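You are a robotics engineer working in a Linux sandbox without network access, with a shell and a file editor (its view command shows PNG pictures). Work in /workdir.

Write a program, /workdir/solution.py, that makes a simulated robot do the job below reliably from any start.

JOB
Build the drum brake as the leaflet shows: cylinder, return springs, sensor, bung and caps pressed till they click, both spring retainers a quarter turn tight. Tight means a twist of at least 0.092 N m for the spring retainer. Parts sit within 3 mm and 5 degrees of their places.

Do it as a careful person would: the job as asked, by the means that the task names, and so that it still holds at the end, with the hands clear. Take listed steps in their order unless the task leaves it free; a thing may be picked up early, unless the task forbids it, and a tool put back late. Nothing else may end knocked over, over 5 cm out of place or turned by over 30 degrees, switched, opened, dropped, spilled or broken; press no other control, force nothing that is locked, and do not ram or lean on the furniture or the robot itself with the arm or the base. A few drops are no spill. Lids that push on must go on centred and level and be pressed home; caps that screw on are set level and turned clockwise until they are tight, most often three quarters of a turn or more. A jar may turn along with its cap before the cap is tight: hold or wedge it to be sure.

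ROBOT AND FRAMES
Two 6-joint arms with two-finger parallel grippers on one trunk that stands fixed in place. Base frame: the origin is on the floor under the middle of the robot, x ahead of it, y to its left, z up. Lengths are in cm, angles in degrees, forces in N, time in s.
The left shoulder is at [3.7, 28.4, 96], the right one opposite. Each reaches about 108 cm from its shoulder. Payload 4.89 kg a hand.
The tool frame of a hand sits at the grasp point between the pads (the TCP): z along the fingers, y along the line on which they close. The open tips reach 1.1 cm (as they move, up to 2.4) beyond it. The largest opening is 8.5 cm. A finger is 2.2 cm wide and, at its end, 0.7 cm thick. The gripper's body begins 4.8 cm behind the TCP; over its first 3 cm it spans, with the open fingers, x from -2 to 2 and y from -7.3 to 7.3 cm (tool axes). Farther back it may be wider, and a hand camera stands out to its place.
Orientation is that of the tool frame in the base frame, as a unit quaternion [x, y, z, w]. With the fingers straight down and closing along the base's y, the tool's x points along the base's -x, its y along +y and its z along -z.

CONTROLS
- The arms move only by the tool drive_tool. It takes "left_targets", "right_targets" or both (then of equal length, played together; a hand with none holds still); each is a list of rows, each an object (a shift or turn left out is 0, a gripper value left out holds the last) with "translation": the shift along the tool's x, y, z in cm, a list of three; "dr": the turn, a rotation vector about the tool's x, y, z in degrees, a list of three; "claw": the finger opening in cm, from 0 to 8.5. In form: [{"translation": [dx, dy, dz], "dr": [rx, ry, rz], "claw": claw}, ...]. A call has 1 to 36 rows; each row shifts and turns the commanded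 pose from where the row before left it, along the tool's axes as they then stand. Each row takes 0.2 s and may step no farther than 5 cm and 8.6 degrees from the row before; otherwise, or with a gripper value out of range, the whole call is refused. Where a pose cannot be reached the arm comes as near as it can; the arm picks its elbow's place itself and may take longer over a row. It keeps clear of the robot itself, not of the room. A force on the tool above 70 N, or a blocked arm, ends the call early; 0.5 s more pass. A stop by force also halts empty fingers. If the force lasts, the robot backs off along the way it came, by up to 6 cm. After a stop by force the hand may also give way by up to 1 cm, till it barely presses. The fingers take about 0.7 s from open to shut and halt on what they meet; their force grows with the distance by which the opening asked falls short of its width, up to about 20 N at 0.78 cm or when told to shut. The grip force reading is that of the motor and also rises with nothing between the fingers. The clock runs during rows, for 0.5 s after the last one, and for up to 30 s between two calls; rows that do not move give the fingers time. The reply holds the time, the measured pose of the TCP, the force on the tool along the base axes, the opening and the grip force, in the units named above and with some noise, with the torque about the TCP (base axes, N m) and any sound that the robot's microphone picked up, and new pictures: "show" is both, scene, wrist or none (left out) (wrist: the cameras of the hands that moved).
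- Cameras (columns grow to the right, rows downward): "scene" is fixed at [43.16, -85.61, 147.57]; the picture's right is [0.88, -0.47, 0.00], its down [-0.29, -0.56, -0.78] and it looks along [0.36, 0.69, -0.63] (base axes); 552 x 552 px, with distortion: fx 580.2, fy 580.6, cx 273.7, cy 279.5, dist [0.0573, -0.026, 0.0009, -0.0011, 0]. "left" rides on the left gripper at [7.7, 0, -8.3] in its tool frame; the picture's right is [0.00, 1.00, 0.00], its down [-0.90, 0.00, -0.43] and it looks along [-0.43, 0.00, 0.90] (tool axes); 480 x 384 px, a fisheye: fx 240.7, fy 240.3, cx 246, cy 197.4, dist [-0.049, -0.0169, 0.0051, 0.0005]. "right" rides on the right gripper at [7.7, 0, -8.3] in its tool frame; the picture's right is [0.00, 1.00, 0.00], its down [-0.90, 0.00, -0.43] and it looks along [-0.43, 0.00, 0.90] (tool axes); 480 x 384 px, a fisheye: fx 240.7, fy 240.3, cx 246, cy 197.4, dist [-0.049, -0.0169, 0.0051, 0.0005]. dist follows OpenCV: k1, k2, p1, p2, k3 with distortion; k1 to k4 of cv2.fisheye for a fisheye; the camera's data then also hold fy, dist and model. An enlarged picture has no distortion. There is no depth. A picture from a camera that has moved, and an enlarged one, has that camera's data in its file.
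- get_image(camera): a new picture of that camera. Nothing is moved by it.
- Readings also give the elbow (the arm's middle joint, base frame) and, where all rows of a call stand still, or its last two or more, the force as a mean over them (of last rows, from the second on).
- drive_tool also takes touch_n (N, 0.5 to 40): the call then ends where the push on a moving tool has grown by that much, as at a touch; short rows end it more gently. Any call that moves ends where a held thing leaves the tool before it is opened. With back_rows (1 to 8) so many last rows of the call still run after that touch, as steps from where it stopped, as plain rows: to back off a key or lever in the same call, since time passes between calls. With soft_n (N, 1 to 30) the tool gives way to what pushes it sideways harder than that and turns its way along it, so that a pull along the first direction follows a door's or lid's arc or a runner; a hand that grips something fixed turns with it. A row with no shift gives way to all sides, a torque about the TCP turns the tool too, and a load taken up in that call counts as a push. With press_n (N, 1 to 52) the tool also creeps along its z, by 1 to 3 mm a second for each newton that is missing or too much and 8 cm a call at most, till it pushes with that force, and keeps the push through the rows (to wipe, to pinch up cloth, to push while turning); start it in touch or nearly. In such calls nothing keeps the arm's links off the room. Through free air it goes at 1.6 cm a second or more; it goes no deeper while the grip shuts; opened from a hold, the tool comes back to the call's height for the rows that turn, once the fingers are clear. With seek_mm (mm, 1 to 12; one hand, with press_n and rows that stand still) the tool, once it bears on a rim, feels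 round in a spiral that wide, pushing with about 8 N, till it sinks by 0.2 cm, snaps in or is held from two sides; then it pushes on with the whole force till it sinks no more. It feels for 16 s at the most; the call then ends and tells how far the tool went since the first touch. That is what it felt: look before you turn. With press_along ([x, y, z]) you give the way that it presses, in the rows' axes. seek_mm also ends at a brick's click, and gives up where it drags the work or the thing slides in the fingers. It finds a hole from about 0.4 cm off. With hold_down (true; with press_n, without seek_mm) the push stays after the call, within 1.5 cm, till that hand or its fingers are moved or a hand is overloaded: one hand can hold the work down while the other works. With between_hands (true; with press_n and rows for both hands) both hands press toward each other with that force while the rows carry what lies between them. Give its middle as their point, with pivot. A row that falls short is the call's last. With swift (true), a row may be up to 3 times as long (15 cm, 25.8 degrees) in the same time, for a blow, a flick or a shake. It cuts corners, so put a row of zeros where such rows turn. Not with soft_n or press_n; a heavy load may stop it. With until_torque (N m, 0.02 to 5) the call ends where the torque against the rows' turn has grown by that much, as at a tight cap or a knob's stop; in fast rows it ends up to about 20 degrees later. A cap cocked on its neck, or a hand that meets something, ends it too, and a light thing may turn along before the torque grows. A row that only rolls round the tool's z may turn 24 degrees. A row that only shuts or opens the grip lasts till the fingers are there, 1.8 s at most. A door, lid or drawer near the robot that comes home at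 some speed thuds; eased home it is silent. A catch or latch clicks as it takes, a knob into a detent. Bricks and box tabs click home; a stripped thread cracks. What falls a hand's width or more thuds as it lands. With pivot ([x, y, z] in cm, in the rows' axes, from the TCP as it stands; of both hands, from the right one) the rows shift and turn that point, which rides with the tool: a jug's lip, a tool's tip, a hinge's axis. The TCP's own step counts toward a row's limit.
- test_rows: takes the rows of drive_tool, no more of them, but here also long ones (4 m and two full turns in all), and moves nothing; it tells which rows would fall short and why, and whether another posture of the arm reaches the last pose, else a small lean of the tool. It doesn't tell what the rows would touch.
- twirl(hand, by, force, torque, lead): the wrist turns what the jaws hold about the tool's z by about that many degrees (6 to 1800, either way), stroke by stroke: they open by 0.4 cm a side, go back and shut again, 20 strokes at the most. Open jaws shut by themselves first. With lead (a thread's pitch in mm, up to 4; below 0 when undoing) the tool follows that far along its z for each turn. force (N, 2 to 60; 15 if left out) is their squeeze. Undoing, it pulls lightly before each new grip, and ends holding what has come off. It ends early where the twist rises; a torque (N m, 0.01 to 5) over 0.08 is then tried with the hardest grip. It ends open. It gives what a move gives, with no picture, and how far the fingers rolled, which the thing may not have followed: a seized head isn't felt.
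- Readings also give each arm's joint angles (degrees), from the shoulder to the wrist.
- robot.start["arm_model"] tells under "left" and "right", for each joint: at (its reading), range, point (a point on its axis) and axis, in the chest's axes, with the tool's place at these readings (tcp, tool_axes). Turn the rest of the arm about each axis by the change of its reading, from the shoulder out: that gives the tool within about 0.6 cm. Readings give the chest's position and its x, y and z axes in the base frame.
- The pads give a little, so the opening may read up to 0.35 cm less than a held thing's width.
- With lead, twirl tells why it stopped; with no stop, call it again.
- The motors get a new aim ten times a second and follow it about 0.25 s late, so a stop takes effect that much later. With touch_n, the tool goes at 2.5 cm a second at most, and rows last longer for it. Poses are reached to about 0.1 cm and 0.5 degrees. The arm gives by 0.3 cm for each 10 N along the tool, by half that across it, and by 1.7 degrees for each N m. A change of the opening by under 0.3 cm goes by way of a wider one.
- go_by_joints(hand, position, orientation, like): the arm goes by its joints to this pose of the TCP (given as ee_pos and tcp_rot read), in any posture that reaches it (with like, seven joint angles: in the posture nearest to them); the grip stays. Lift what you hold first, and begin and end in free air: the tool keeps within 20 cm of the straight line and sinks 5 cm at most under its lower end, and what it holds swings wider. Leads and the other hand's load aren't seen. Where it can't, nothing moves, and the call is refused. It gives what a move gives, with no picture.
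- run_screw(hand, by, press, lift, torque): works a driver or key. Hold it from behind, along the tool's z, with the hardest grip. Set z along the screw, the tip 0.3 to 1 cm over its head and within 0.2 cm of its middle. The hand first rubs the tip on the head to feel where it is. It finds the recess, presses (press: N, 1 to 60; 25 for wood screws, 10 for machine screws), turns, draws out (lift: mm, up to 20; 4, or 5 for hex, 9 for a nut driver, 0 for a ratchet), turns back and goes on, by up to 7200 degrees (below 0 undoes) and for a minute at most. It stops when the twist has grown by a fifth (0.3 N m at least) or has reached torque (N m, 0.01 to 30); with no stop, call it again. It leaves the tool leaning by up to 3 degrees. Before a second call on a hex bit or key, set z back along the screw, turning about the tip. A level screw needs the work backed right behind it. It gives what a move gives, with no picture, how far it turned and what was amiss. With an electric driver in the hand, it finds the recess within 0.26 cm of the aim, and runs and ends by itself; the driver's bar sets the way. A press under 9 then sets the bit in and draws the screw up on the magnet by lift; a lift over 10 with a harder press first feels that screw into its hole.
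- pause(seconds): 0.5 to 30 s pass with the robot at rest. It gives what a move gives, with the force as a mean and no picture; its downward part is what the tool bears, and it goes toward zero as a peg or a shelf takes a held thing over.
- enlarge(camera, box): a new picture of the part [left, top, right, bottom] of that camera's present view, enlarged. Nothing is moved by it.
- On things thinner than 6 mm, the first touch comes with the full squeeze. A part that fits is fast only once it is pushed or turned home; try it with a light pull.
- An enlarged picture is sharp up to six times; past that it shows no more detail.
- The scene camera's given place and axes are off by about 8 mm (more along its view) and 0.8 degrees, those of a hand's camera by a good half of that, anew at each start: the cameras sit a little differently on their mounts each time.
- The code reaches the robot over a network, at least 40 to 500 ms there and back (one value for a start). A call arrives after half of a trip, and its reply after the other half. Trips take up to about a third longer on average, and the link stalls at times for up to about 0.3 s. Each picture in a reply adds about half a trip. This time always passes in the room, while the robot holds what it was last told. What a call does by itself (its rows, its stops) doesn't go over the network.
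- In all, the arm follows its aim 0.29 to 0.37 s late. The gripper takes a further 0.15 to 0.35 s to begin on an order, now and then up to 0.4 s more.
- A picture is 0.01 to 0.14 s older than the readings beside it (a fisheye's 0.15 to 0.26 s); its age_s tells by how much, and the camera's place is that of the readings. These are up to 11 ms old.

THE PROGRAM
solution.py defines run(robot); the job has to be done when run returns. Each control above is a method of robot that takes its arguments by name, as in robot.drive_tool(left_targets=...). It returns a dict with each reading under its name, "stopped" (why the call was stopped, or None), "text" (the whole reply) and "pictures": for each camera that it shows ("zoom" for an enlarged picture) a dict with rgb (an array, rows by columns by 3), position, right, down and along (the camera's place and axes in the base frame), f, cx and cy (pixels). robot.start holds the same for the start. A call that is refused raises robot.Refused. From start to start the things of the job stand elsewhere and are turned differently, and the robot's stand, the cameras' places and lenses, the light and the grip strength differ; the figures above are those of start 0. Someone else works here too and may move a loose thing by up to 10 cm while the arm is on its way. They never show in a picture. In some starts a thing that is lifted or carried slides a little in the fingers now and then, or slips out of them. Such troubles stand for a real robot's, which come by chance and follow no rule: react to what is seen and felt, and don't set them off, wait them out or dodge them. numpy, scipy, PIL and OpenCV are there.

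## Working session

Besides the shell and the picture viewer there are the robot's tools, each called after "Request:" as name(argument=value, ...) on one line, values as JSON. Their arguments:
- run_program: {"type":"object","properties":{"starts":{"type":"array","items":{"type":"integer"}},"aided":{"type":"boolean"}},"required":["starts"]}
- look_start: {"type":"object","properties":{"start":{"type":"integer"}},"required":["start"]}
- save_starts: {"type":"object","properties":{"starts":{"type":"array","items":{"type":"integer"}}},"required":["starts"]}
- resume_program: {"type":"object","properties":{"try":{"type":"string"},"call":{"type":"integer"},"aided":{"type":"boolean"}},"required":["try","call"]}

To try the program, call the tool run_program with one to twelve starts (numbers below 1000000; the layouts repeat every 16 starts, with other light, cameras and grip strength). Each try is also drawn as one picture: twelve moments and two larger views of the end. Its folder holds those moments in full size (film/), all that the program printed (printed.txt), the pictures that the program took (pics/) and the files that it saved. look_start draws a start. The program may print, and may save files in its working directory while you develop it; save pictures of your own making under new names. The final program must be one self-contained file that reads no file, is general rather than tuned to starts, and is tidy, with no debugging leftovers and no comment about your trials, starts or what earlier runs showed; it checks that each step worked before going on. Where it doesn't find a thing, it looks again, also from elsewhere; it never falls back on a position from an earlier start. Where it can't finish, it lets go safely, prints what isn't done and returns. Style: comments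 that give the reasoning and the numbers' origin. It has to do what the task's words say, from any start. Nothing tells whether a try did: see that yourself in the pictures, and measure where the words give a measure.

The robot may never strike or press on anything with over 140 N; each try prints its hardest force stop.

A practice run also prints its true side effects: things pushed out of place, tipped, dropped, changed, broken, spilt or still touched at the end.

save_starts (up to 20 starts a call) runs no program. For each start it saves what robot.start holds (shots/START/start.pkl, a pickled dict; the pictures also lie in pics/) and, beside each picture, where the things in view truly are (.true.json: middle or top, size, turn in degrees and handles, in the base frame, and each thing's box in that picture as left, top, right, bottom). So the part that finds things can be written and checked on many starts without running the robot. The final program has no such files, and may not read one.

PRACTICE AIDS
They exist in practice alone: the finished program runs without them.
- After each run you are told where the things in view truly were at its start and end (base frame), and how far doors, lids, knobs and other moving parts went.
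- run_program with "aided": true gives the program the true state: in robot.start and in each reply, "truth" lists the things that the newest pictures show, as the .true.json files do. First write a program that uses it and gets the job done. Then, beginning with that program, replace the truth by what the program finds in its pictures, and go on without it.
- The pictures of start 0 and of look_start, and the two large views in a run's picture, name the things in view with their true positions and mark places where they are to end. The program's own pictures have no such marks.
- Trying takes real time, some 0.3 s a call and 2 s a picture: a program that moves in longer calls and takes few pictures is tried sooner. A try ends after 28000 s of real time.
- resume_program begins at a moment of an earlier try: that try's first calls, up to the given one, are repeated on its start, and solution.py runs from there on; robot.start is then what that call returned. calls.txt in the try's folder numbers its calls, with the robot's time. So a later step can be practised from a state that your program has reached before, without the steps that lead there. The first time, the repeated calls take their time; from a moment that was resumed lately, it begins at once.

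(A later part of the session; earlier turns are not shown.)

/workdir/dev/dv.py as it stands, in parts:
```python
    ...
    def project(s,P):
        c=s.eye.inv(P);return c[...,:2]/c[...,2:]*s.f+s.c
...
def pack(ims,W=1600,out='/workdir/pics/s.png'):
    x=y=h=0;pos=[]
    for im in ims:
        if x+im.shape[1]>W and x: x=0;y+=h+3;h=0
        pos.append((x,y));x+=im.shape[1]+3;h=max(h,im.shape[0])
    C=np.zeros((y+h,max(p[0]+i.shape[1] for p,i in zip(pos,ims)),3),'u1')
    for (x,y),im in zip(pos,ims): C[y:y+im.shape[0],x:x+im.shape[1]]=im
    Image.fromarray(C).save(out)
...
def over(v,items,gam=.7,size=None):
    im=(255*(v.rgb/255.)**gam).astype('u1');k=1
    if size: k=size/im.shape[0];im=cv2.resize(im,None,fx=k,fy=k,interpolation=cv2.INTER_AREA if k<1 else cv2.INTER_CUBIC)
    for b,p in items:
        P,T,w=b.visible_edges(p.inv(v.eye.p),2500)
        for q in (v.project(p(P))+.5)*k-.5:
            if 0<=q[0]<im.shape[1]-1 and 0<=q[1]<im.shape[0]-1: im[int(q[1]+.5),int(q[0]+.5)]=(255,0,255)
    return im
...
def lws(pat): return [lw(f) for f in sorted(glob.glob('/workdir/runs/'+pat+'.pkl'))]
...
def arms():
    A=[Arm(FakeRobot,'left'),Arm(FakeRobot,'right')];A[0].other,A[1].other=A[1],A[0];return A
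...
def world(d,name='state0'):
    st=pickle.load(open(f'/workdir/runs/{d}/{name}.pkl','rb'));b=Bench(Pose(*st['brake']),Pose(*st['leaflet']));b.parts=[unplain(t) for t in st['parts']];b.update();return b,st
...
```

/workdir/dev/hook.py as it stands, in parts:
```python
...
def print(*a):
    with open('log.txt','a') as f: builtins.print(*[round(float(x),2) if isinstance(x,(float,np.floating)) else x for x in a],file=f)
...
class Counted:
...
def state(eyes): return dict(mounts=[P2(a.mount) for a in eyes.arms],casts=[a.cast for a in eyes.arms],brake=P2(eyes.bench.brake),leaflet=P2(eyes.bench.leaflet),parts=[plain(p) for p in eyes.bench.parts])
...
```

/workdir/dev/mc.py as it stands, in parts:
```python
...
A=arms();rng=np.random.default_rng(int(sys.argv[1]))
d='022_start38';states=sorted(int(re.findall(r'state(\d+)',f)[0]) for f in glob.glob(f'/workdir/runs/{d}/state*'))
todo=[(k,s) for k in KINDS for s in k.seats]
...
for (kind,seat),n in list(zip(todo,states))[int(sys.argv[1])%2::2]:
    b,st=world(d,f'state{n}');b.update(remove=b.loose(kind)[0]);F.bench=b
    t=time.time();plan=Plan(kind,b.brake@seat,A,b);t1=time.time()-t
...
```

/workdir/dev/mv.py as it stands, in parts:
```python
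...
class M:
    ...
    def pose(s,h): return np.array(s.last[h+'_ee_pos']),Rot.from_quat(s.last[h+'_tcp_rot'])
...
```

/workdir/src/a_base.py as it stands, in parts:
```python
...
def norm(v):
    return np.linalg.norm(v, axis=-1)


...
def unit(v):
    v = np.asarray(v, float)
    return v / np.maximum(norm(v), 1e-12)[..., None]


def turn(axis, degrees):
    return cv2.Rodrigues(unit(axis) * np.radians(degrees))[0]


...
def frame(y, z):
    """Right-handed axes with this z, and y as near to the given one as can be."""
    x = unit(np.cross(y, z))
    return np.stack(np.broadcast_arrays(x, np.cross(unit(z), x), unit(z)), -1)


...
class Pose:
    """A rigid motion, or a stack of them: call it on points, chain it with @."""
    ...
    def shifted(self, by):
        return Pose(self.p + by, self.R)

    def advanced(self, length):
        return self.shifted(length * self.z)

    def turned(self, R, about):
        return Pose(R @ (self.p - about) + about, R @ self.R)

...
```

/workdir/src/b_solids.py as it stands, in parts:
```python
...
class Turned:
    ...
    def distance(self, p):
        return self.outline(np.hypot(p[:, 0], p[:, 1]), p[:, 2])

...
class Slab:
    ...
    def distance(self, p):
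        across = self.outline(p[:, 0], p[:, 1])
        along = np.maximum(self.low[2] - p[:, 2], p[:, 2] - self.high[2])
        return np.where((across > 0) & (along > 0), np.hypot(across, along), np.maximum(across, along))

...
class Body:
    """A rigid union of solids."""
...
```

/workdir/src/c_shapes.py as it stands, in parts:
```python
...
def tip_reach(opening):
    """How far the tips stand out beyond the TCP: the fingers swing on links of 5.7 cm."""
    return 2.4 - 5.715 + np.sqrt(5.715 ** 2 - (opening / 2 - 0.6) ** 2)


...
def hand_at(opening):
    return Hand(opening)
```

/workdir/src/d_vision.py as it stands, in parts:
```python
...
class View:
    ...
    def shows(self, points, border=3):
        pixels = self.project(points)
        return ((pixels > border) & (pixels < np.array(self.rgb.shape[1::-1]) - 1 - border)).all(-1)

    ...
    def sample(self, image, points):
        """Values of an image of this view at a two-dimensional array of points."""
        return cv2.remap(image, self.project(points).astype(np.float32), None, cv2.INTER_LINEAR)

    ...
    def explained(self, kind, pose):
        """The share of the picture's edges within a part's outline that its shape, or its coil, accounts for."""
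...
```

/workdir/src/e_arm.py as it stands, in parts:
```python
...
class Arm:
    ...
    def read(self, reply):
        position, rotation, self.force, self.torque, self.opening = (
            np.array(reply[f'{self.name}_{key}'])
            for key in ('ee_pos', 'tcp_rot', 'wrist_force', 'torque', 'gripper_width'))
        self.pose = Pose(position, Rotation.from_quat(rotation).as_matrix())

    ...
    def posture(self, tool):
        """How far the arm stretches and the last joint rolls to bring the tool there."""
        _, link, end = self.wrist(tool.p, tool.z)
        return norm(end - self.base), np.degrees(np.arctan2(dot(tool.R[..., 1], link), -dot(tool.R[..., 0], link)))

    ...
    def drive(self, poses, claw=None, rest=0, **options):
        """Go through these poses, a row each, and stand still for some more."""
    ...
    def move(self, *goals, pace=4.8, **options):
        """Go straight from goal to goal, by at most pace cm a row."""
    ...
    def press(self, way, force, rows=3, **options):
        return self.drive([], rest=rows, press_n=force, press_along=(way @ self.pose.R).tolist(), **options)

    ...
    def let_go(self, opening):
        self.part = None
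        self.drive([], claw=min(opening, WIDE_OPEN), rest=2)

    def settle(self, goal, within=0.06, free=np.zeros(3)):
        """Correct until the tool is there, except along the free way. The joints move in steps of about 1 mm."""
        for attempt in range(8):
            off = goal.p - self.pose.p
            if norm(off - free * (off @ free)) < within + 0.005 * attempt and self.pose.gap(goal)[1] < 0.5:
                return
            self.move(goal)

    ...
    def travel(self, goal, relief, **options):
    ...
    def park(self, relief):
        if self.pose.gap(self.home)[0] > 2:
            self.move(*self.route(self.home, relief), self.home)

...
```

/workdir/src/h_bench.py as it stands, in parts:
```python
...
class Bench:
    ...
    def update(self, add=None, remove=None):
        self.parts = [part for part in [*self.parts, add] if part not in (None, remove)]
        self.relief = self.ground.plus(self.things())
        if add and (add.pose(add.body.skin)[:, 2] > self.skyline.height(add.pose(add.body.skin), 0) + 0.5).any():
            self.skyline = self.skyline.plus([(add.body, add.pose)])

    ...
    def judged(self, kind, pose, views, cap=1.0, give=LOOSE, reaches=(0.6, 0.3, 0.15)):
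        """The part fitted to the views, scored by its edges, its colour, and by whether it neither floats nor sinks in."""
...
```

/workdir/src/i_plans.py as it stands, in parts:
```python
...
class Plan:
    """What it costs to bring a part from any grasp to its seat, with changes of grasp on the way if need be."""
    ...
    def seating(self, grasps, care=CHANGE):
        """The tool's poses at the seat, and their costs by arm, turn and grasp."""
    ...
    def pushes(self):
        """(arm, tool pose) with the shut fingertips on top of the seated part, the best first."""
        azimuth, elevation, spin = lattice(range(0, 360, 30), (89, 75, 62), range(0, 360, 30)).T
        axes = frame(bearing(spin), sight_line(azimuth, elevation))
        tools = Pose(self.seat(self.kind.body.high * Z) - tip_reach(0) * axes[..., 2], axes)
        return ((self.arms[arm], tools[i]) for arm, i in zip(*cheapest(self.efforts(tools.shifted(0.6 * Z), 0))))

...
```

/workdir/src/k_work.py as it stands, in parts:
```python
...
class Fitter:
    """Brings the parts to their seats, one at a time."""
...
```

View /workdir/pics/s.png

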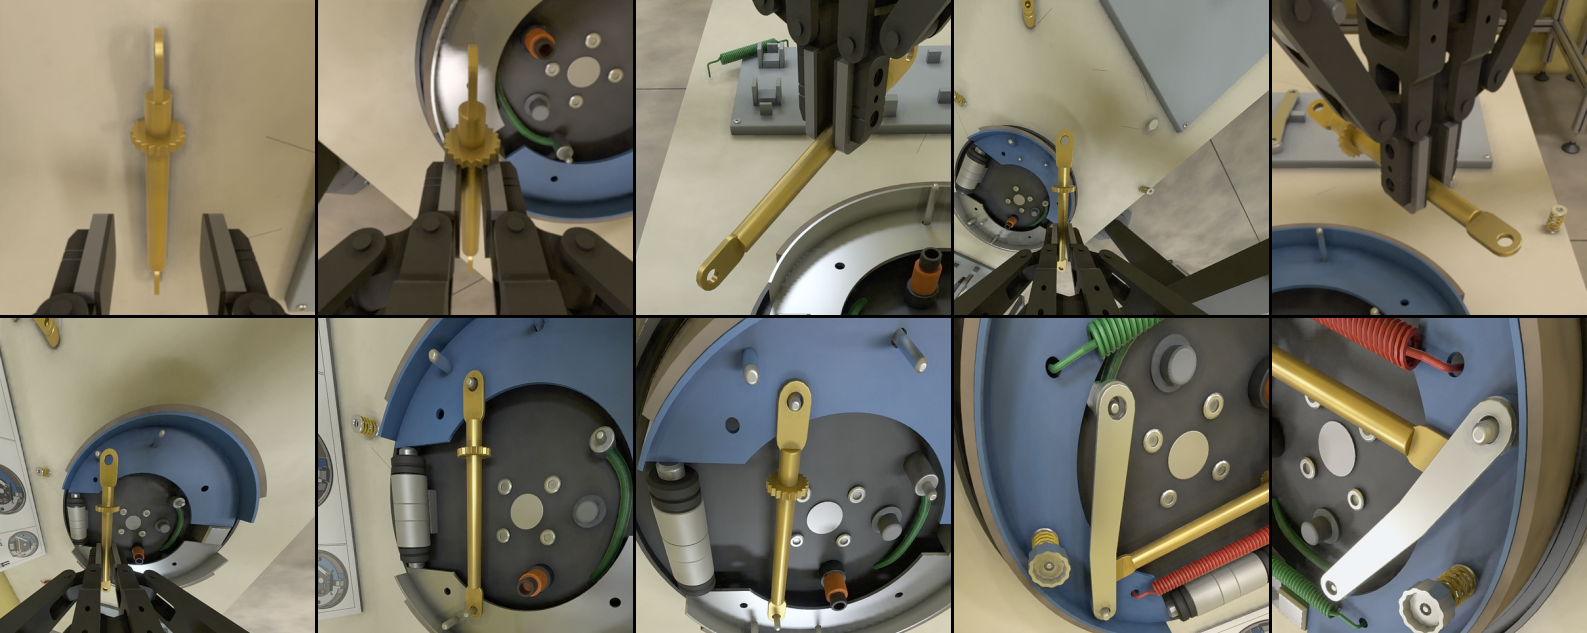

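```bash
cd /workdir; cat > dev/wheel.py <<'E'
from dv import *
W=Body([rod((-3.8,0,0),(-3.4,0,0),.95)]);ROD=Body([rod((-5.4,0,0),(5.4,0,0),.49)])
def edge(pose,vs): return Fit(W,pose,vs,(0.15,),[(ROD,pose)],(pose,np.eye(3),(.02,.02,.02,.2,.2,.2))).score
def bump(pose,vs):
    out=0
    for v in vs:
        side=unit(np.cross(pose.R[:,0],pose(-3.6*X)-v.eye.p))
        P=pose(np.array([-5.2,-3.6,-2.0])[:,None]*X)[:,None]+np.array([-.8,-.72,-.65,.65,.72,.8])[:,None]*side
        a,m,b=np.log(v.sample(v.rgb,P)+30.)
        out+=np.minimum(np.minimum(norm(m-a),norm(m-b)),.5).mean()/len(vs)
    return out
res=[]
for d in sorted(glob.glob('/workdir/runs/02[24]_*')+glob.glob('/workdir/runs/01[34]_*')):
    d=os.path.basename(d);S=sorted(int(re.findall(r'state(\d+)',f)[0]) for f in glob.glob(f'/workdir/runs/{d}/state*'))
    for n,pat in((S[0],'/0[0-4]*views_of*'),(S[-1],'/*strut_views_of*')):
        b,st=world(d,f'state{n}');p=[q for q in b.parts if q.kind is STRUT]
        if not p: continue
        p=p[0];vs=[v for v in lws(d+pat) if norm(v.project(p.middle)-240)<60 and v.shows(p.pose([[-7.5,0,0],[7.5,0,0]])).all()][-2:]
        if len(vs)<2: continue
        q=p.pose@Pose(R=turn(Z,180));print(d,p.seated,np.array([edge(p.pose,vs),edge(q,vs),bump(p.pose,vs),bump(q,vs)]).round(2))
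E
cd dev; python wheel.py
```

```text
022_start33 False [0.64 0.04 0.5  0.03]
022_start35 False [0.56 0.02 0.46 0.04]
022_start35 True [0.53 0.03 0.5  0.17]
022_start37 True [0.59 0.02 0.5  0.2 ]
022_start39 False [0.58 0.01 0.5  0.13]
024_start39 False [0.62 0.01 0.5  0.07]
024_start41 False [0.57 0.04 0.45 0.03]
024_start41 True [0.45 0.03 0.5  0.21]
024_start43 False [0.47 0.04 0.49 0.08]
```

```bash
cd /workdir/dev; sed -i 's/norm(v.project(p.middle)-240)<60 and v.shows(p.pose(\[\[-7.5,0,0\],\[7.5,0,0\]\])).all()\]\[-2:\]/v.shows(p.pose([[-7.5,0,0],[7.5,0,0]])).all()][-2:]/; s#0\[0-4\]\*views_of#*_v_views_of#' wheel.py; python wheel.py | awk '{printf "%s; ", $0} END {print ""}' | sed 's/_start/:/g'; ls ../runs/024_start42 | grep strut
```

```text
022:33 False [0.64 0.04 0.5  0.03]; 022:33 True [0.42 0.02 0.48 0.25]; 022:34 False [0.61 0.02 0.5  0.03]; 022:34 True [0.49 0.02 0.5  0.24]; 022:35 False [0.56 0.02 0.46 0.04]; 022:35 True [0.53 0.03 0.5  0.17]; 022:36 False [0.5  0.08 0.43 0.27]; 022:36 False [0.01 0.04 0.03 0.18]; 022:37 False [0.61 0.07 0.47 0.16]; 022:37 True [0.59 0.02 0.5  0.2 ]; 022:38 False [0.49 0.05 0.44 0.04]; 022:38 True [0.46 0.03 0.5  0.23]; 022:39 False [0.58 0.01 0.5  0.13]; 022:39 True [0.5  0.03 0.5  0.24]; 022:40 False [0.53 0.04 0.47 0.06]; 022:40 True [0.45 0.06 0.5  0.2 ]; 024:39 False [0.62 0.01 0.5  0.07]; 024:39 True [0.46 0.02 0.5  0.24]; 024:41 False [0.57 0.04 0.45 0.03]; 024:41 True [0.45 0.03 0.5  0.21]; 024:42 False [0.45 0.02 0.44 0.03]; 024:42 True [0.02 0.46 0.25 0.5 ]; 024:43 False [0.47 0.04 0.49 0.08]; 024:44 False [0.61 0.01 0.5  0.08]; 024:45 False [0.52 0.07 0.48 0.11]; 024:45 True [0.46 0.02 0.5  0.22]; 024:46 False [0.65 0.08 0.5  0.07]; 024:46 True [0.5  0.01 0.49 0.26]; 024:47 False [0.52 0.03 0.47 0.03]; 024:47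 True [0.47 0.02 0.5  0.11]; 
117_strut_pick_left.pkl
118_strut_views_of_left.pkl
119_strut_views_of_left.pkl
120_strut_pick_left.pkl
121_strut_inspect_left.pkl
122_strut_inspect_right.pkl
123_strut_inspect_right.pkl
124_strut_inspect_left.pkl
125_strut_bring_right.pkl
126_strut_views_of_right.pkl
127_strut_views_of_right.pkl
```

```bash
cd /workdir; sed -n '/== piston 192/,/sweep 82/p' runs/024_start43/log.txt | grep -E 'follow|pre ' | cut -c1-100; sed -n 193,204p runs/024_start43/calls.txt | tr '\n' ';'; for s in 39 42; do grep -B5 -A3 ' pop ' runs/024_start$s/log.txt | cut -c1-90; done;  ./dv <<'E'
vs=lws('024_start43/07[5-7]*')
for v in vs: print(v.name,v.tool.p,v.tool.z)
pack([over(v,[],size=315) for v in vs])
for d in sorted(glob.glob('/workdir/runs/024_*')):
    d=os.path.basename(d);S=sorted(int(re.findall(r'state(\d+)',f)[0]) for f in glob.glob(f'/workdir/runs/{d}/state*'))
    b,st=world(d,f'state{S[-1]}');ps=[q for q in b.parts if q.kind is RETAINER and q.seated];b.parts=[q for q in b.parts if KINDS.index(q.kind)<10]
    for p in ps:
        vs=[v for v in lws(d+'/*springr_views*') if v.shows(p.middle,100)][-2:];out=[]
        for pose in (p.pose,p.pose.turned(turn(X,180),p.middle)):
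            q=b.judged(RETAINER,pose,vs,reaches=(.25,.12,.08));out+=[q.score,np.mean([v.explained(RETAINER,q.pose) for v in vs])]
        print(np.round(out,2),end='')
E
```

```text
  follow 75 piston 0.84 -> piston 0.89 [59.4  21.05 75.2 ] 0.18
  pre right [ 0.15 -0.4  -0.9 ] 4.63 0.0 0.07 1.0 0.06 0.85
  follow 78 piston 0.89 -> piston -0.23 [59.11 20.75 74.21] 0.33
193 498.7 s drive_tool;194 506.0 s drive_tool;195 506.1 s get_image;196 508.4 s drive_tool;197 508.4 s enlarge;198 513.2 s drive_tool;199 513.4 s enlarge;200 520.6 s drive_tool;201 520.8 s enlarge;202 521.0 s get_image;203 522.5 s drive_tool;204 524.9 s drive_tool;  slid 0.0 0.8 0.82
  steady [-0.05  0.06 -0.14] [-4.4 -0.4 25.2]
   down [-0.03  0.85  0.02] [ 3.2 -1.9 -2.5] 
   p6 [-0.04  0.36 -0.01] [ 5.1  2.3 -3.6] 
   p6 [-0.03 -0.02  0.02] [ 2.9  2.9 -3.7] 
  ## 229 640.8 pop None 4.59 0.02
  check 0.7 [-0.1   0.05  0.06] [ 0.33 -2.39  0.  ]
  ## 237 661.1 snap None 0.0 0.02
   top wheel cylinder 8 [ 0.14 -0.18  0.06] True
  step seat
  slid 0.01 0.67 0.77
  steady [-0.03  0.01 -0.13] [-7.7 -1.7 24.7]
   down [-0.01  0.12  0.  ] [ 0.9 -0.2 -1.4] 
   p6 [ 0.   -0.04  0.02] [-0.4  4.4 -0.3] 
  ## 207 592.0 pop None 4.65 0.03
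  check 0.69 [-0.04 -0.    0.01] [-0.21 -2.48  0.  ]
  ## 215 614.9 snap None 0.03 0.03
   top wheel cylinder 8 [-0.07  0.02  0.05] True
075_piston_views_of_right [58.99 18.5  85.66] [ 0.08  -0.386 -0.919]
076_piston_views_of_right [61.38 17.75 85.3 ] [ 0.417  0.413 -0.81 ]
077_piston_pick_right [57.85 22.43 81.29] [ 0.162 -0.388 -0.907]
[0.74 0.86 0.53 0.47][0.74 0.9  0.49 0.49][0.74 0.85 0.56 0.44][0.68 0.9  0.48 0.55][0.73 0.86 0.54 0.46][0.69 0.86 0.57 0.49][0.65 0.85 0.48 0.46][0.67 0.89 0.5  0.5 ][0.7  0.86 0.52 0.48][0.66 0.92 0.52 0.51][0.64 0.86 0.45 0.47][0.7  0.9  0.49 0.54]
```

View /workdir/pics/s.png

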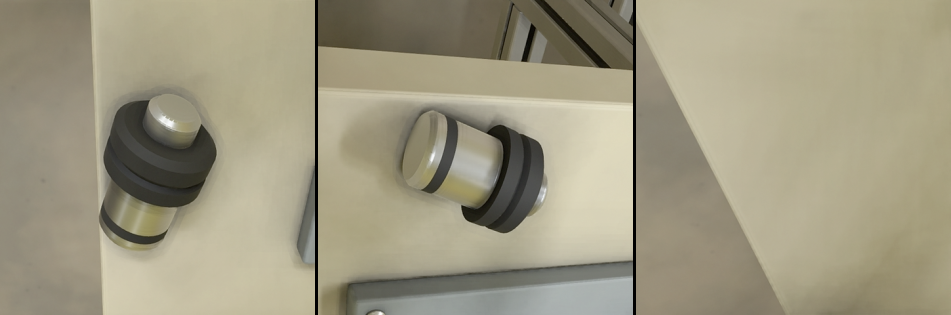

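```bash
cd /workdir; sed -n 223,232p runs/024_start39/calls.txt | tr '\n' ';'; echo; sed -n 201,210p runs/024_start42/calls.txt | tr '\n' ';'; grep -h steady runs/024*/log.txt | tr '\n' ';'
cat > dev/t_x.py <<'E'
def run(robot):
  global ROBOT
  try:
    ROBOT=robot=Counted(robot);robot.n=RESUME[1]
    A=[Arm(robot,'left'),Arm(robot,'right')];A[0].other,A[1].other=A[1],A[0]
    F=Fitter(A);b=F.bench;L,R=A
    def tr():
        t=robot.get_image(camera='scene').get('truth');t=t['things'] if isinstance(t,dict) else t
        return [(x['centre'],x['tilt'],x['foot_top_z'],x['yaw']) for x in t if 'pawl' in x['name'] or 'cap' in x['name'] and x['centre'][2]>80]
    for a in A: a.park(b.skyline)
    print(tr())
    plan=Plan(CAP,b.brake@CAP.seats[0],A,b)
    arm,tool=next(plan.pushes())
    arm.travel(tool.shifted(2*Z),b.skyline,claw=0)
    for f in (4,8,12,20,30):
        arm.move(tool,pace=.2,touch_n=2);r=arm.press(-Z,f,rows=6);print(f,arm.pose.p-tool.p,arm.force,tr())
        arm.move(tool.shifted(2*Z),pace=.2);print('   ->',tr())
    robot.pause(seconds=30);print('   later',tr())
    robot.pause(seconds=30);robot.pause(seconds=30);print('   later',tr())
  except Exception: print(traceback.format_exc())
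E
cat > solution.py <<'E'
RESUME=('024_start46',623);STOP='none'
exec(open('/workdir/dev/hook.py').read())
exec(open('/workdir/dev/t_build.py').read())
exec(open('/workdir/dev/t_x.py').read())
E
```

```text
223 626.2 s drive_tool;224 628.9 s drive_tool;225 630.9 s drive_tool;226 632.8 s drive_tool;227 634.7 s drive_tool;228 636.8 s drive_tool;229 640.8 s drive_tool;230 644.9 s drive_tool;231 647.0 s drive_tool;232 647.3 s enlarge;
201 576.2 s drive_tool;202 578.1 s drive_tool;203 581.6 s drive_tool;204 583.6 s drive_tool;205 586.1 s drive_tool;206 588.1 s drive_tool;207 592.0 s drive_tool;208 596.4 s drive_tool;209 600.2 s drive_tool;210 600.5 s enlarge;  steady [-0.05  0.06 -0.14] [-4.4 -0.4 25.2];  steady [ 0.05 -0.12 -0.09] [-5.3  0.6 24.7];  steady [ 0.04 -0.07 -0.13] [-6.8 -0.1 24.3];  steady [ 0.01 -0.09 -0.11] [-6.7  1.4 25. ];  steady [-0.03  0.01 -0.13] [-7.7 -1.7 24.7];  steady [-0.01  0.05 -0.13] [-6.3 -0.5 25.7];  steady [ 0.04 -0.01 -0.12] [-6.2 -0.7 25.2];  steady [ 0.01  0.07 -0.11] [-5.  -0.3 25.4];  steady [ 0.09  0.01 -0.11] [-6.2  0.5 25. ];  steady [-0.07 -0.07 -0.12] [-5.5 -0.2 25.9];  steady [ 0.03 -0.01 -0.09] [-5.6  1.1 24.7];  steady [-0.1  -0.01 -0.17] [-7.  -1.3 24.6];  steady [ 0.1   0.02 -0.12] [-5.8  1.5 24.4];
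```

Request:
resume_program(try="024_start46", call=623, aided=true)

```text
start 46: the program ran to its end; ended at 1790 s after 33 calls; force stops 0; side effects: db clip1 is still touched; picture: runs/025_start46/film.png
truly, at the start (base frame, cm): brake piston middle [88.7, 42.7, 75.2], turned -116.0 degrees; brake piston middle [71.5, 37.5, 76.2], turned 76.0 degrees; silver brake shoe middle [72.6, 6.9, 75.9], turned -83.0 degrees; blue brake shoe middle [88.8, -23.6, 75.9], turned -87.0 degrees; adjuster strut middle [80.4, 26.8, 76.7], turned 5.0 degrees; yellow hold-down spring middle [66.8, -6.8, 75.1], turned 159.0 degrees; yellow hold-down spring middle [62.7, -29.0, 75.1], turned -87.0 degrees; handbrake lever middle [108.0, -34.0, 74.6], turned 22.0 degrees; adjuster pawl middle [90.4, -40.8, 75.3], turned -112.0 degrees; wheel cylinder middle [70.1, 18.3, 76.1], turned 60.0 degrees; red return spring middle [64.4, 39.3, 75.1], turned -107.0 degrees; green return spring middle [78.5, 35.7, 75.5], turned 111.0 degrees; spring retainer middle [73.7, -19.5, 74.4], turned 155.0 degrees; spring retainer middle [66.3, -34.4, 75.0], turned -6.0 degrees; white pivot cap middle [100.8, -52.4, 74.5], turned 5.0 degrees; white pivot cap middle [78.8, -46.0, 75.5], turned 97.0 degrees
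truly, at the end (base frame, cm): brake piston middle [89.3, -8.5, 79.1], turned -90.0 degrees; brake piston middle [89.3, -3.5, 79.1], turned 90.0 degrees; silver brake shoe middle [80.0, 0.4, 79.2], turned -90.0 degrees; blue brake shoe middle [80.0, -12.4, 79.2], turned -91.0 degrees; adjuster strut middle [83.5, -6.1, 79.4], turned -90.0 degrees; yellow hold-down spring middle [79.7, 3.2, 80.4], turned -113.0 degrees; yellow hold-down spring middle [79.6, -15.2, 80.4], turned -4.0 degrees; handbrake lever middle [80.6, -12.1, 79.9], turned -90.0 degrees; adjuster pawl middle [83.7, 0.2, 79.8], turned -91.0 degrees; wheel cylinder middle [89.3, -6.0, 78.4], turned 90.0 degrees; red return spring middle [86.1, -6.0, 79.5], turned -90.0 degrees; green return spring middle [73.9, -6.0, 79.5], turned -90.0 degrees; spring retainer middle [79.7, 3.2, 82.0], turned 31.0 degrees; spring retainer middle [79.7, -15.2, 82.0], turned -151.0 degrees; white pivot cap middle [100.8, -52.4, 74.5], turned 5.0 degrees; white pivot cap middle [85.3, 2.5, 81.1], turned -178.0 degrees
```

```bash
cd /workdir; ./lg
```

```text
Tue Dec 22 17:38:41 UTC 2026
[([83.7, 0.3, 79.8], 5, [78.8, 80.7], -92.0), ([85.3, 2.5, 81.1], 1, [80.6, 81.7], -178.0)]
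4 [-0.04 -0.16  0.1 ] [-1.3  0.4  4.1] [([83.7, 0.3, 79.8], 5, [78.8, 80.7], -92.0), ([85.3, 2.5, 81.1], 1, [80.6, 81.7], -178.0)]
   -> [([83.7, 0.3, 79.8], 5, [78.8, 80.7], -92.0), ([85.3, 2.5, 81.1], 1, [80.6, 81.7], -178.0)]
8 [ 0.05 -0.06  0.1 ] [-2.5  0.6  8.5] [([83.7, 0.3, 79.8], 5, [78.8, 80.7], -92.0), ([85.3, 2.5, 81.1], 1, [80.6, 81.7], -178.0)]
   -> [([83.7, 0.3, 79.8], 5, [78.8, 80.7], -92.0), ([85.3, 2.5, 81.1], 1, [80.6, 81.7], -178.0)]
12 [-0.09 -0.08  0.09] [-3.3  1.5 11.5] [([83.7, 0.3, 79.8], 5, [78.8, 80.7], -92.0), ([85.3, 2.5, 81.1], 1, [80.6, 81.7], -178.0)]
   -> [([83.7, 0.3, 79.8], 5, [78.8, 80.7], -92.0), ([85.3, 2.5, 81.1], 1, [80.6, 81.7], -178.0)]
20 [-0.01 -0.11  0.07] [-5.5  2.3 20.7] [([83.7, 0.2, 79.8], 5, [78.8, 80.7], -92.0), ([85.3, 2.5, 81.1], 1, [80.6, 81.7], -178.0)]
   -> [([83.7, 0.2, 79.8], 5, [78.8, 80.7], -92.0), ([85.3, 2.5, 81.1], 1, [80.6, 81.7], -178.0)]
30 [-0.01 -0.03  0.06] [-7.4  3.7 30.3] [([83.7, 0.2, 79.8], 5, [78.8, 80.7], -92.0), ([85.3, 2.5, 81.1], 1, [80.6, 81.7], -178.0)]
   -> [([83.7, 0.2, 79.8], 5, [78.8, 80.7], -92.0), ([85.3, 2.5, 81.1], 1, [80.6, 81.7], -178.0)]
   later [([83.7, 0.2, 79.8], 5, [78.8, 80.7], -92.0), ([85.3, 2.5, 81.1], 1, [80.6, 81.7], -178.0)]
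   later [([83.7, 0.2, 79.8], 5, [78.9, 80.7], -91.0), ([85.3, 2.5, 81.1], 1, [80.6, 81.7], -178.0)]
```

```bash
cd /workdir; cat > dev/t_x.py <<'E'
def run(robot):
  global ROBOT
  try:
    ROBOT=robot=Counted(robot);robot.n=RESUME[1]
    A=[Arm(robot,'left'),Arm(robot,'right')];A[0].other,A[1].other=A[1],A[0]
    F=Fitter(A);b=F.bench;L,R=A
    def tr():
        t=robot.get_image(camera='scene').get('truth');t=t['things'] if isinstance(t,dict) else t
        return [(x['centre'][2],x['tilt'],x['foot_top_z'],x['yaw']) for x in t if 'pawl' in x['name'] or 'cap' in x['name'] and x['centre'][2]>80]
    for a in A: a.park(b.skyline)
    cap=[p for p in b.parts if p.kind is CAP and p.seated][0];b.update(remove=cap)
    seat=b.brake@CAP.seats[0];plan=Plan(CAP,seat,A,b);goals,c=plan.seating(plan.grasps);i=(c+plan.grasps.costs)[0].argmin();g=goals[i];a=L
    def note(w): print(w,a.pose.p-g.p,a.force,a.torque,tr())
    a.travel(g.shifted(3*Z),b.skyline,claw=2.1);a.move(g.shifted(.1*Z),pace=.4,touch_n=4);a.settle(g.shifted(.1*Z));a.drive([],claw=0,rest=2);note('grip')
    def tw(d,f): a.move(a.pose.turned(turn(Z,d),seat.p),press_n=f,press_along=(-Z@a.pose.R).tolist(),rest=1)
    a.press(-Z,8);note('p8');tw(15,8);note('tw');tw(-15,8);note('tw')
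    def pull():
        a.move(g.shifted(.9*Z),pace=.1);note('pull');a.settle(g.shifted(.55*Z))
    pull()
    for h in (.4,.3,.2,.1,0,-.1,-.2,-.3): a.move(g.shifted(h*Z),rest=2);note(f'h{h}')
    pull();a.move(g.shifted(-.35*Z),pace=1);note('fast')
    pull();a.move(g.shifted(-.35*Z),pace=1);note('fast')
    pull();a.move(g.shifted(-.35*Z).turned(turn(Z,24),seat.p),pace=.2);note('screw')
    a.let_go(2.1);note('open')
  except Exception: print(traceback.format_exc())
E
```

```text
(no output)
```

Request:
resume_program(try="024_start46", call=623, aided=true)

```text
start 46: the program ran to its end; ended at 1714 s after 55 calls; force stops 0; side effects: none; picture: runs/026_start46/film.png
truly, at the start (base frame, cm): brake piston middle [88.7, 42.7, 75.2], turned -116.0 degrees; brake piston middle [71.5, 37.5, 76.2], turned 76.0 degrees; silver brake shoe middle [72.6, 6.9, 75.9], turned -83.0 degrees; blue brake shoe middle [88.8, -23.6, 75.9], turned -87.0 degrees; adjuster strut middle [80.4, 26.8, 76.7], turned 5.0 degrees; yellow hold-down spring middle [66.8, -6.8, 75.1], turned 159.0 degrees; yellow hold-down spring middle [62.7, -29.0, 75.1], turned -87.0 degrees; handbrake lever middle [108.0, -34.0, 74.6], turned 22.0 degrees; adjuster pawl middle [90.4, -40.8, 75.3], turned -112.0 degrees; wheel cylinder middle [70.1, 18.3, 76.1], turned 60.0 degrees; red return spring middle [64.4, 39.3, 75.1], turned -107.0 degrees; green return spring middle [78.5, 35.7, 75.5], turned 111.0 degrees; spring retainer middle [73.7, -19.5, 74.4], turned 155.0 degrees; spring retainer middle [66.3, -34.4, 75.0], turned -6.0 degrees; white pivot cap middle [100.8, -52.4, 74.5], turned 5.0 degrees; white pivot cap middle [78.8, -46.0, 75.5], turned 97.0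 degrees
truly, at the end (base frame, cm): brake piston middle [89.3, -8.6, 79.1], turned -89.0 degrees; brake piston middle [89.3, -3.5, 79.1], turned 90.0 degrees; silver brake shoe middle [80.0, 0.3, 79.2], turned -90.0 degrees; blue brake shoe middle [80.0, -12.4, 79.2], turned -91.0 degrees; adjuster strut middle [83.5, -6.1, 79.4], turned -90.0 degrees; yellow hold-down spring middle [79.7, 3.2, 80.4], turned -113.0 degrees; yellow hold-down spring middle [79.6, -15.2, 80.4], turned -4.0 degrees; handbrake lever middle [80.6, -12.1, 79.9], turned -90.0 degrees; adjuster pawl middle [83.7, 0.2, 79.8], turned -91.0 degrees; wheel cylinder middle [89.3, -6.0, 78.4], turned 90.0 degrees; red return spring middle [86.1, -6.0, 79.5], turned -90.0 degrees; green return spring middle [73.9, -6.0, 79.5], turned -90.0 degrees; spring retainer middle [79.7, 3.2, 82.0], turned 31.0 degrees; spring retainer middle [79.7, -15.2, 82.0], turned -151.0 degrees; white pivot cap middle [100.8, -52.4, 74.5], turned 5.0 degrees; white pivot cap middle [85.2, 2.4, 81.1], turned -153.0 degrees
```

```bash
cd /workdir; ./lg
```

```text
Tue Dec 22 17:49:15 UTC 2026
grip [0.07 0.03 0.12] [0.1 0.2 0.3] [ 0.01 -0.01  0.  ] [(79.8, 5, [78.8, 80.7], -92.0), (81.1, 1, [80.6, 81.7], -178.0)]
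p8 [0.07 0.03 0.11] [-2.2  0.8  8.5] [0.04 0.03 0.04] [(79.8, 5, [78.8, 80.7], -92.0), (81.1, 1, [80.6, 81.7], -178.0)]
tw [0.05 0.05 0.11] [-1.9  1.1  9.1] [ 0.07  0.13 -0.04] [(79.8, 5, [78.8, 80.7], -92.0), (81.1, 1, [80.6, 81.7], -163.0)]
tw [0.05 0.04 0.11] [-2.4  0.7  6.2] [ 0.02  0.04 -0.01] [(79.8, 5, [78.8, 80.7], -92.0), (81.1, 1, [80.6, 81.7], -177.0)]
  ## 638 1669.9 pop None 1.5 3.47
pull [ 0.09 -0.1   0.43] [-0.5  0.6  0.5] [0.03 0.02 0.02] [(79.8, 5, [78.8, 80.7], -92.0), (81.5, 1, [81.0, 82.0], -177.0)]
h0.4 [-0.   -0.02  0.44] [-0.1  0.5  0.3] [-0.01  0.01 -0.03] [(79.8, 5, [78.8, 80.7], -92.0), (81.5, 1, [81.0, 82.0], -177.0)]
h0.3 [ 0.02 -0.01  0.29] [ 0.1  1.  -0.6] [0.02 0.02 0.01] [(79.8, 5, [78.8, 80.7], -92.0), (81.3, 1, [80.8, 81.8], -177.0)]
h0.2 [-0.03  0.04  0.24] [ 1.9 -0.9  0.2] [-0.03 -0.07  0.  ] [(79.8, 5, [78.8, 80.7], -91.0), (81.3, 1, [80.7, 81.8], -177.0)]
h0.1 [-0.03  0.02  0.09] [ 1.4 -0.4  0.7] [ 0.   -0.02  0.01] [(79.8, 5, [78.8, 80.7], -91.0), (81.1, 0, [80.6, 81.6], -177.0)]
h0 [-0.03  0.03  0.07] [ 0.  -0.4  2.3] [ 0.04  0.01 -0.01] [(79.7, 5, [78.8, 80.7], -91.0), (81.1, 1, [80.6, 81.6], -177.0)]
  ## 652 1683.8 snap None 1.5 3.47
h-0.1 [0.01 0.04 0.04] [-2.7  1.   4.7] [ 0.09  0.04 -0.02] [(79.8, 4, [78.9, 80.6], -91.0), (81.1, 1, [80.6, 81.6], -177.0)]
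h-0.2 [0.02 0.01 0.04] [-2.   3.5  9.8] [0.14 0.08 0.01] [(79.8, 4, [78.9, 80.6], -91.0), (81.1, 0, [80.6, 81.6], -177.0)]
h-0.3 [0.03 0.   0.03] [-3.9  5.  13.8] [ 0.15  0.1  -0.04] [(79.8, 4, [78.9, 80.6], -91.0), (81.1, 0, [80.6, 81.6], -176.0)]
pull [ 0.06 -0.02  0.03] [-3.6  4.7  0.3] [ 0.11  0.04 -0.01] [(79.8, 4, [78.9, 80.6], -91.0), (81.1, 1, [80.6, 81.6], -176.0)]
  ## 660 1692.6 pop None 1.5 3.47
  ## 663 1696.2 snap None 1.5 3.47
fast [ 0.04  0.01 -0.  ] [-2.   1.2  7.6] [ 0.05  0.03 -0.04] [(79.8, 3, [79.0, 80.6], -91.0), (81.1, 1, [80.6, 81.6], -176.0)]
  ## 665 1699.6 pop None 1.5 3.47
pull [-0.03  0.09  0.51] [-0.4 -0.9  0. ] [-0.02  0.01 -0.05] [(79.8, 5, [78.9, 80.7], -91.0), (81.6, 1, [81.1, 82.1], -176.0)]
  ## 670 1704.7 snap None 1.5 3.47
fast [ 0.05  0.06 -0.01] [-2.8  1.6  6.7] [0.06 0.04 0.01] [(79.8, 3, [79.0, 80.6], -90.0), (81.1, 1, [80.5, 81.6], -176.0)]
  ## 672 1708.2 pop None 1.5 3.47
pull [-0.02 -0.14  0.55] [ 0.   0.2 -0.5] [-0.03  0.03 -0.01] [(79.8, 5, [78.9, 80.7], -91.0), (81.6, 0, [81.1, 82.1], -176.0)]
  ## 675 1711.6 snap None 1.5 3.47
screw [0.02 0.07 0.02] [-2.2  1.9  6.7] [0.04 0.03 0.  ] [(79.8, 4, [79.0, 80.6], -90.0), (81.1, 1, [80.6, 81.6], -152.0)]
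open [0.02 0.07 0.03] [-0.4 -0.1  0.9] [0.01 0.01 0.01] [(79.8, 5, [78.9, 80.7], -91.0), (81.1, 1, [80.6, 81.7], -153.0)]
```

```bash
cd /workdir; cat > dev/t_x.py <<'E'
def run(robot):
  global ROBOT
  try:
    ROBOT=robot=Counted(robot);robot.n=RESUME[1]
    A=[Arm(robot,'left'),Arm(robot,'right')];A[0].other,A[1].other=A[1],A[0]
    F=Fitter(A);b=F.bench;L,R=A
    def tr():
        t=robot.get_image(camera='scene').get('truth');t=t['things'] if isinstance(t,dict) else t
        return [(x['centre'][2],x['tilt'],x['foot_top_z'],x['yaw']) for x in t if 'pawl' in x['name'] or 'cap' in x['name'] and x['centre'][2]>80]
    for a in A: a.park(b.skyline)
    a=R
    g=(b.brake@Pose((-4.0,1.5,WEB+.4),frame(-Y,(-.35,0,-1)))).advanced(-tip_reach(.8));g=g.shifted(b.brake.R@(0.3,0,.35))
    def note(w): print(w,a.pose.p-g.p,a.opening,a.force,L.force,tr())
    lo=g.shifted(b.brake.R@(0,-.1,-.4))
    def grip():
        a.travel(lo.shifted(4*Z),b.skyline,claw=2.6);a.move(lo.shifted(b.brake.R@(0,-.9,0)),pace=.2,touch_n=4);note('down')
    # finger against the tail's free edge, then up
    T=(b.brake@Pose((-4.0,1.08-.7-.25,WEB+.15),frame(-Y,(-.3,0,-1)))).advanced(-tip_reach(0))
    def lift(away=4):
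        a.move(T,pace=.3,touch_n=4);note('down')
        a.move(T.shifted(.6*X),pace=.05,touch_n=2);note('touch')
        a.move(a.pose.shifted(.7*Z),pace=.1,press_n=2.5,press_along=(X@a.pose.R).tolist());note('up')
        a.move(a.pose.shifted(-.6*X),T.shifted(away*Z),pace=.3);note('away')
    g=T
    a.travel(T.shifted(4*Z),b.skyline,claw=0);lift();lift()
    a.park(b.skyline)
    U=Pose(b.brake(CAP.seats[0](1.2*Z)),frame(X,(0,-.25,-1))).advanced(-tip_reach(0)).shifted(-.7*Y)
    L.travel(U.shifted(3*Z),b.skyline,claw=0);L.move(U,pace=.2,touch_n=3);L.press(-Z,6,hold_down=True);note('held')
    Arm.hindered=lambda *a:False
    a.travel(T.shifted(3*Z-6*Y),b.skyline);a.move(T.shifted(3*Z),pace=.5,touch_n=5);lift(3);a.move(T.shifted(3*Z-6*Y));note('x')
    L.move(U.shifted(3*Z),pace=.2);note('free');robot.pause(seconds=30);note('later')
  except Exception: print(traceback.format_exc())
E
./dv <<'E'
L,R=arms();b,st=world('024_start46','state623')
T=(b.brake@Pose((-4.0,1.08-.7-.25,WEB+.15),frame(-Y,(-.3,0,-1)))).advanced(-tip_reach(0))
U=Pose(b.brake(CAP.seats[0](1.2*Z)),frame(X,(0,-.25,-1))).advanced(-tip_reach(0)).shifted(-.7*Y)
h=hand_at(0);P=np.vstack([h.fingers,h.rest])
print(R.posture(T),L.posture(U),T.R[:,0],U.R[:,0],h.whole.distance(U.inv(T(P))).min())
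for x in (0,.5,1,1.5):
  print([(p.kind.name,p.body.distance(p.pose.inv(T.shifted(-x*Y)(P))).min().round(2)) for p in b.parts if p.kind in (SENSOR,PAWL,STRUT)])
E
```

```text
(70.72923154453112, -75.5123251299575) (75.96582641373494, 75.40457177477363) [ 0.001 -0.958 -0.287] [ 0.     0.97  -0.243] -0.11412972583408632
[('sensor', -0.04), ('strut', 0.79), ('pawl', -0.13)]
[('sensor', 0.04), ('strut', 0.84), ('pawl', -0.02)]
[('sensor', 0.19), ('strut', 0.89), ('pawl', 0.02)]
[('sensor', 0.53), ('strut', 0.96), ('pawl', 0.05)]
```

```bash
cd /workdir; python - <<'E'
s=open('dev/t_x.py').read()
a=s.index("    # finger against");b=s.index("    g=T")
s=s[:a]+'''    Rr=frame(-Y,(-.7,0,-1));T=b.brake@Pose(np.array((-2.85,1.3,WEB-.2))-Rr@(-1.1*np.sign(Rr[0,0]),0,tip_reach(0)),Rr)
    def lift(away=4):
        a.move(T,pace=.3,touch_n=4);a.move(T.shifted(.6*Y),pace=.1,touch_n=2);note('touch')
        a.move(T.shifted(.6*Y+.7*Z),pace=.05,touch_n=2);note('up')
        a.move(T.shifted(.6*Y+.9*Z),pace=.05,touch_n=2);note('up')
        a.move(a.pose.shifted(-.8*Y),T.shifted(away*Z-.2*Y),pace=.2);note('away')
'''+s[b:]
open('dev/t_x.py','w').write(s)
E
./dv <<'E'
L,R=arms();b,st=world('024_start46','state623')
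Rr=frame(-Y,(-.7,0,-1));T=b.brake@Pose(np.array((-2.85,1.3,WEB-.2))-Rr@(-1.1*np.sign(Rr[0,0]),0,tip_reach(0)),Rr)
U=Pose(b.brake(CAP.seats[0](1.2*Z)),frame(X,(0,-.25,-1))).advanced(-tip_reach(0)).shifted(-.7*Y)
h=hand_at(0);P=np.vstack([h.fingers,h.rest])
print(R.posture(T),L.posture(U),T.R[:,0],U.R[:,0],h.whole.distance(U.inv(T(P))).min())
for x in (0,.6):
  print([(p.kind.name,p.body.distance(p.pose.inv(T.shifted(x*Y)(P))).min().round(2)) for p in b.parts if p.seated and p.kind not in (PISTON,CYLINDER)])
E
```

```text
(68.11338839622957, -81.63671415300426) (75.96582641373494, 75.40457177477363) [ 0.001 -0.819 -0.573] [ 0.     0.97  -0.243] 1.2
[('bung', 1.2), ('sensor', 1.2), ('blue shoe', 1.09), ('silver shoe', 1.2), ('strut', -0.04), ('red return spring', 1.16), ('green return spring', 1.2), ('hold-down spring', 1.2), ('hold-down spring', 1.2), ('spring retainer', 1.2), ('spring retainer', 0.7), ('pawl', 0.76), ('lever', 1.2), ('pivot cap', 1.2)]
[('bung', 1.2), ('sensor', 1.2), ('blue shoe', 0.65), ('silver shoe', 1.2), ('strut', -0.04), ('red return spring', 1.16), ('green return spring', 1.2), ('hold-down spring', 1.2), ('hold-down spring', 1.2), ('spring retainer', 1.2), ('spring retainer', 0.18), ('pawl', 0.27), ('lever', 1.2), ('pivot cap', 1.2)]
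```

Request:
resume_program(try="024_start46", call=623, aided=true)

```text
start 46: the program ran to its end; ended at 1769 s after 42 calls; force stops 0; side effects: none; picture: runs/027_start46/film.png
truly, at the start (base frame, cm): brake piston middle [88.7, 42.7, 75.2], turned -116.0 degrees; brake piston middle [71.5, 37.5, 76.2], turned 76.0 degrees; silver brake shoe middle [72.6, 6.9, 75.9], turned -83.0 degrees; blue brake shoe middle [88.8, -23.6, 75.9], turned -87.0 degrees; adjuster strut middle [80.4, 26.8, 76.7], turned 5.0 degrees; yellow hold-down spring middle [66.8, -6.8, 75.1], turned 159.0 degrees; yellow hold-down spring middle [62.7, -29.0, 75.1], turned -87.0 degrees; handbrake lever middle [108.0, -34.0, 74.6], turned 22.0 degrees; adjuster pawl middle [90.4, -40.8, 75.3], turned -112.0 degrees; wheel cylinder middle [70.1, 18.3, 76.1], turned 60.0 degrees; red return spring middle [64.4, 39.3, 75.1], turned -107.0 degrees; green return spring middle [78.5, 35.7, 75.5], turned 111.0 degrees; spring retainer middle [73.7, -19.5, 74.4], turned 155.0 degrees; spring retainer middle [66.3, -34.4, 75.0], turned -6.0 degrees; white pivot cap middle [100.8, -52.4, 74.5], turned 5.0 degrees; white pivot cap middle [78.8, -46.0, 75.5], turned 97.0 degrees
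truly, at the end (base frame, cm): brake piston middle [89.3, -8.5, 79.1], turned -90.0 degrees; brake piston middle [89.3, -3.5, 79.1], turned 90.0 degrees; silver brake shoe middle [80.1, 0.3, 79.2], turned -90.0 degrees; blue brake shoe middle [80.0, -12.4, 79.2], turned -91.0 degrees; adjuster strut middle [83.6, -6.1, 79.4], turned -90.0 degrees; yellow hold-down spring middle [79.7, 3.2, 80.4], turned -113.0 degrees; yellow hold-down spring middle [79.7, -15.2, 80.4], turned -4.0 degrees; handbrake lever middle [80.6, -12.1, 79.9], turned -90.0 degrees; adjuster pawl middle [83.7, 0.2, 79.8], turned -93.0 degrees; wheel cylinder middle [89.3, -6.0, 78.4], turned 90.0 degrees; red return spring middle [86.1, -6.0, 79.5], turned -90.0 degrees; green return spring middle [73.9, -6.0, 79.5], turned -90.0 degrees; spring retainer middle [79.7, 3.2, 82.0], turned 31.0 degrees; spring retainer middle [79.7, -15.2, 82.0], turned -151.0 degrees; white pivot cap middle [100.8, -52.4, 74.5], turned 5.0 degrees; white pivot cap middle [85.3, 2.4, 81.1], turned -178.0 degrees
```

```bash
cd /workdir; ./lg
```

```text
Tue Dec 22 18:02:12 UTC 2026
touch [-0.03  0.61 -0.  ] 0.02 [-0.5 -0.2  0.7] [ 0.8  0.6 -0.1] [(79.8, 5, [78.8, 80.7], -92.0), (81.1, 1, [80.6, 81.7], -178.0)]
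up [0.03 0.61 0.74] 0.02 [-0.8 -0.1 -0.3] [-0.4  0.4 -0.8] [(79.8, 2, [79.1, 80.6], -93.0), (81.1, 1, [80.6, 81.7], -178.0)]
up [-0.02  0.61  0.89] 0.02 [0.8 0.3 0. ] [ 0.1  0.8 -0.5] [(79.9, 1, [79.2, 80.5], -93.0), (81.1, 1, [80.6, 81.7], -178.0)]
away [-0.01 -0.15  3.98] 0.02 [ 0.3  0.1 -0.7] [-0.2 -0.1  0.8] [(79.8, 4, [78.9, 80.6], -93.0), (81.1, 1, [80.6, 81.7], -178.0)]
touch [-0.01  0.48 -0.05] 0.02 [-0.6  0.4  0.3] [ 0.2 -0.3  0.7] [(79.8, 4, [78.9, 80.6], -93.0), (81.1, 1, [80.6, 81.7], -178.0)]
up [-0.02  0.62  0.63] 0.02 [-0.1  0.  -0.3] [ 0.4 -0.5 -0.1] [(79.8, 3, [79.0, 80.6], -93.0), (81.1, 1, [80.6, 81.7], -178.0)]
up [-0.01  0.64  0.89] 0.02 [-0.8 -0.9 -0.7] [ 0.6 -0.5  0.6] [(79.9, 0, [79.3, 80.5], -93.0), (81.1, 1, [80.6, 81.7], -178.0)]
away [ 0.01 -0.24  3.94] 0.02 [ 0.9 -0.6 -0.2] [-0.4 -0.5  0.1] [(79.8, 4, [78.9, 80.6], -93.0), (81.1, 1, [80.6, 81.7], -178.0)]
held [-23.92 -36.83  23.81] 0.02 [-0.2  1.1  0. ] [-2.5  1.5  6.8] [(79.8, 4, [78.9, 80.6], -93.0), (81.1, 1, [80.6, 81.7], -178.0)]
touch [-0.05  0.59 -0.02] 0.02 [-0.5 -0.5 -0.4] [-1.8 -0.5  5.9] [(79.8, 4, [78.9, 80.6], -93.0), (81.1, 1, [80.6, 81.7], -178.0)]
up [0.04 0.56 0.72] 0.02 [-0.2  0.3  0.1] [-1.4  0.8  5.2] [(79.8, 3, [79.0, 80.6], -93.0), (81.1, 1, [80.6, 81.7], -178.0)]
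up [-0.03  0.6   0.85] 0.02 [-0.6  0.5  0.6] [-0.7 -0.1  5.1] [(79.8, 2, [79.1, 80.5], -93.0), (81.1, 1, [80.6, 81.7], -178.0)]
away [-0.02 -0.08  2.96] 0.02 [-0.3  0.3  0.1] [-0.3  0.   5.6] [(79.8, 4, [78.9, 80.6], -93.0), (81.1, 1, [80.6, 81.7], -178.0)]
x [-0.02 -6.03  2.98] 0.02 [ 0.4 -0.4 -0.1] [0.4 2.  5.7] [(79.8, 4, [78.9, 80.6], -93.0), (81.1, 1, [80.6, 81.7], -178.0)]
free [ 0.01 -5.98  3.  ] 0.02 [-0.5 -0.5 -0.3] [ 0.2 -0.4  0.7] [(79.8, 4, [78.9, 80.6], -93.0), (81.1, 1, [80.6, 81.7], -178.0)]
later [ 0.01 -5.98  3.  ] 0.02 [-0.5 -0.5 -0.3] [ 0.2 -0.4  0.7] [(79.8, 4, [78.9, 80.6], -93.0), (81.1, 1, [80.6, 81.7], -178.0)]
```

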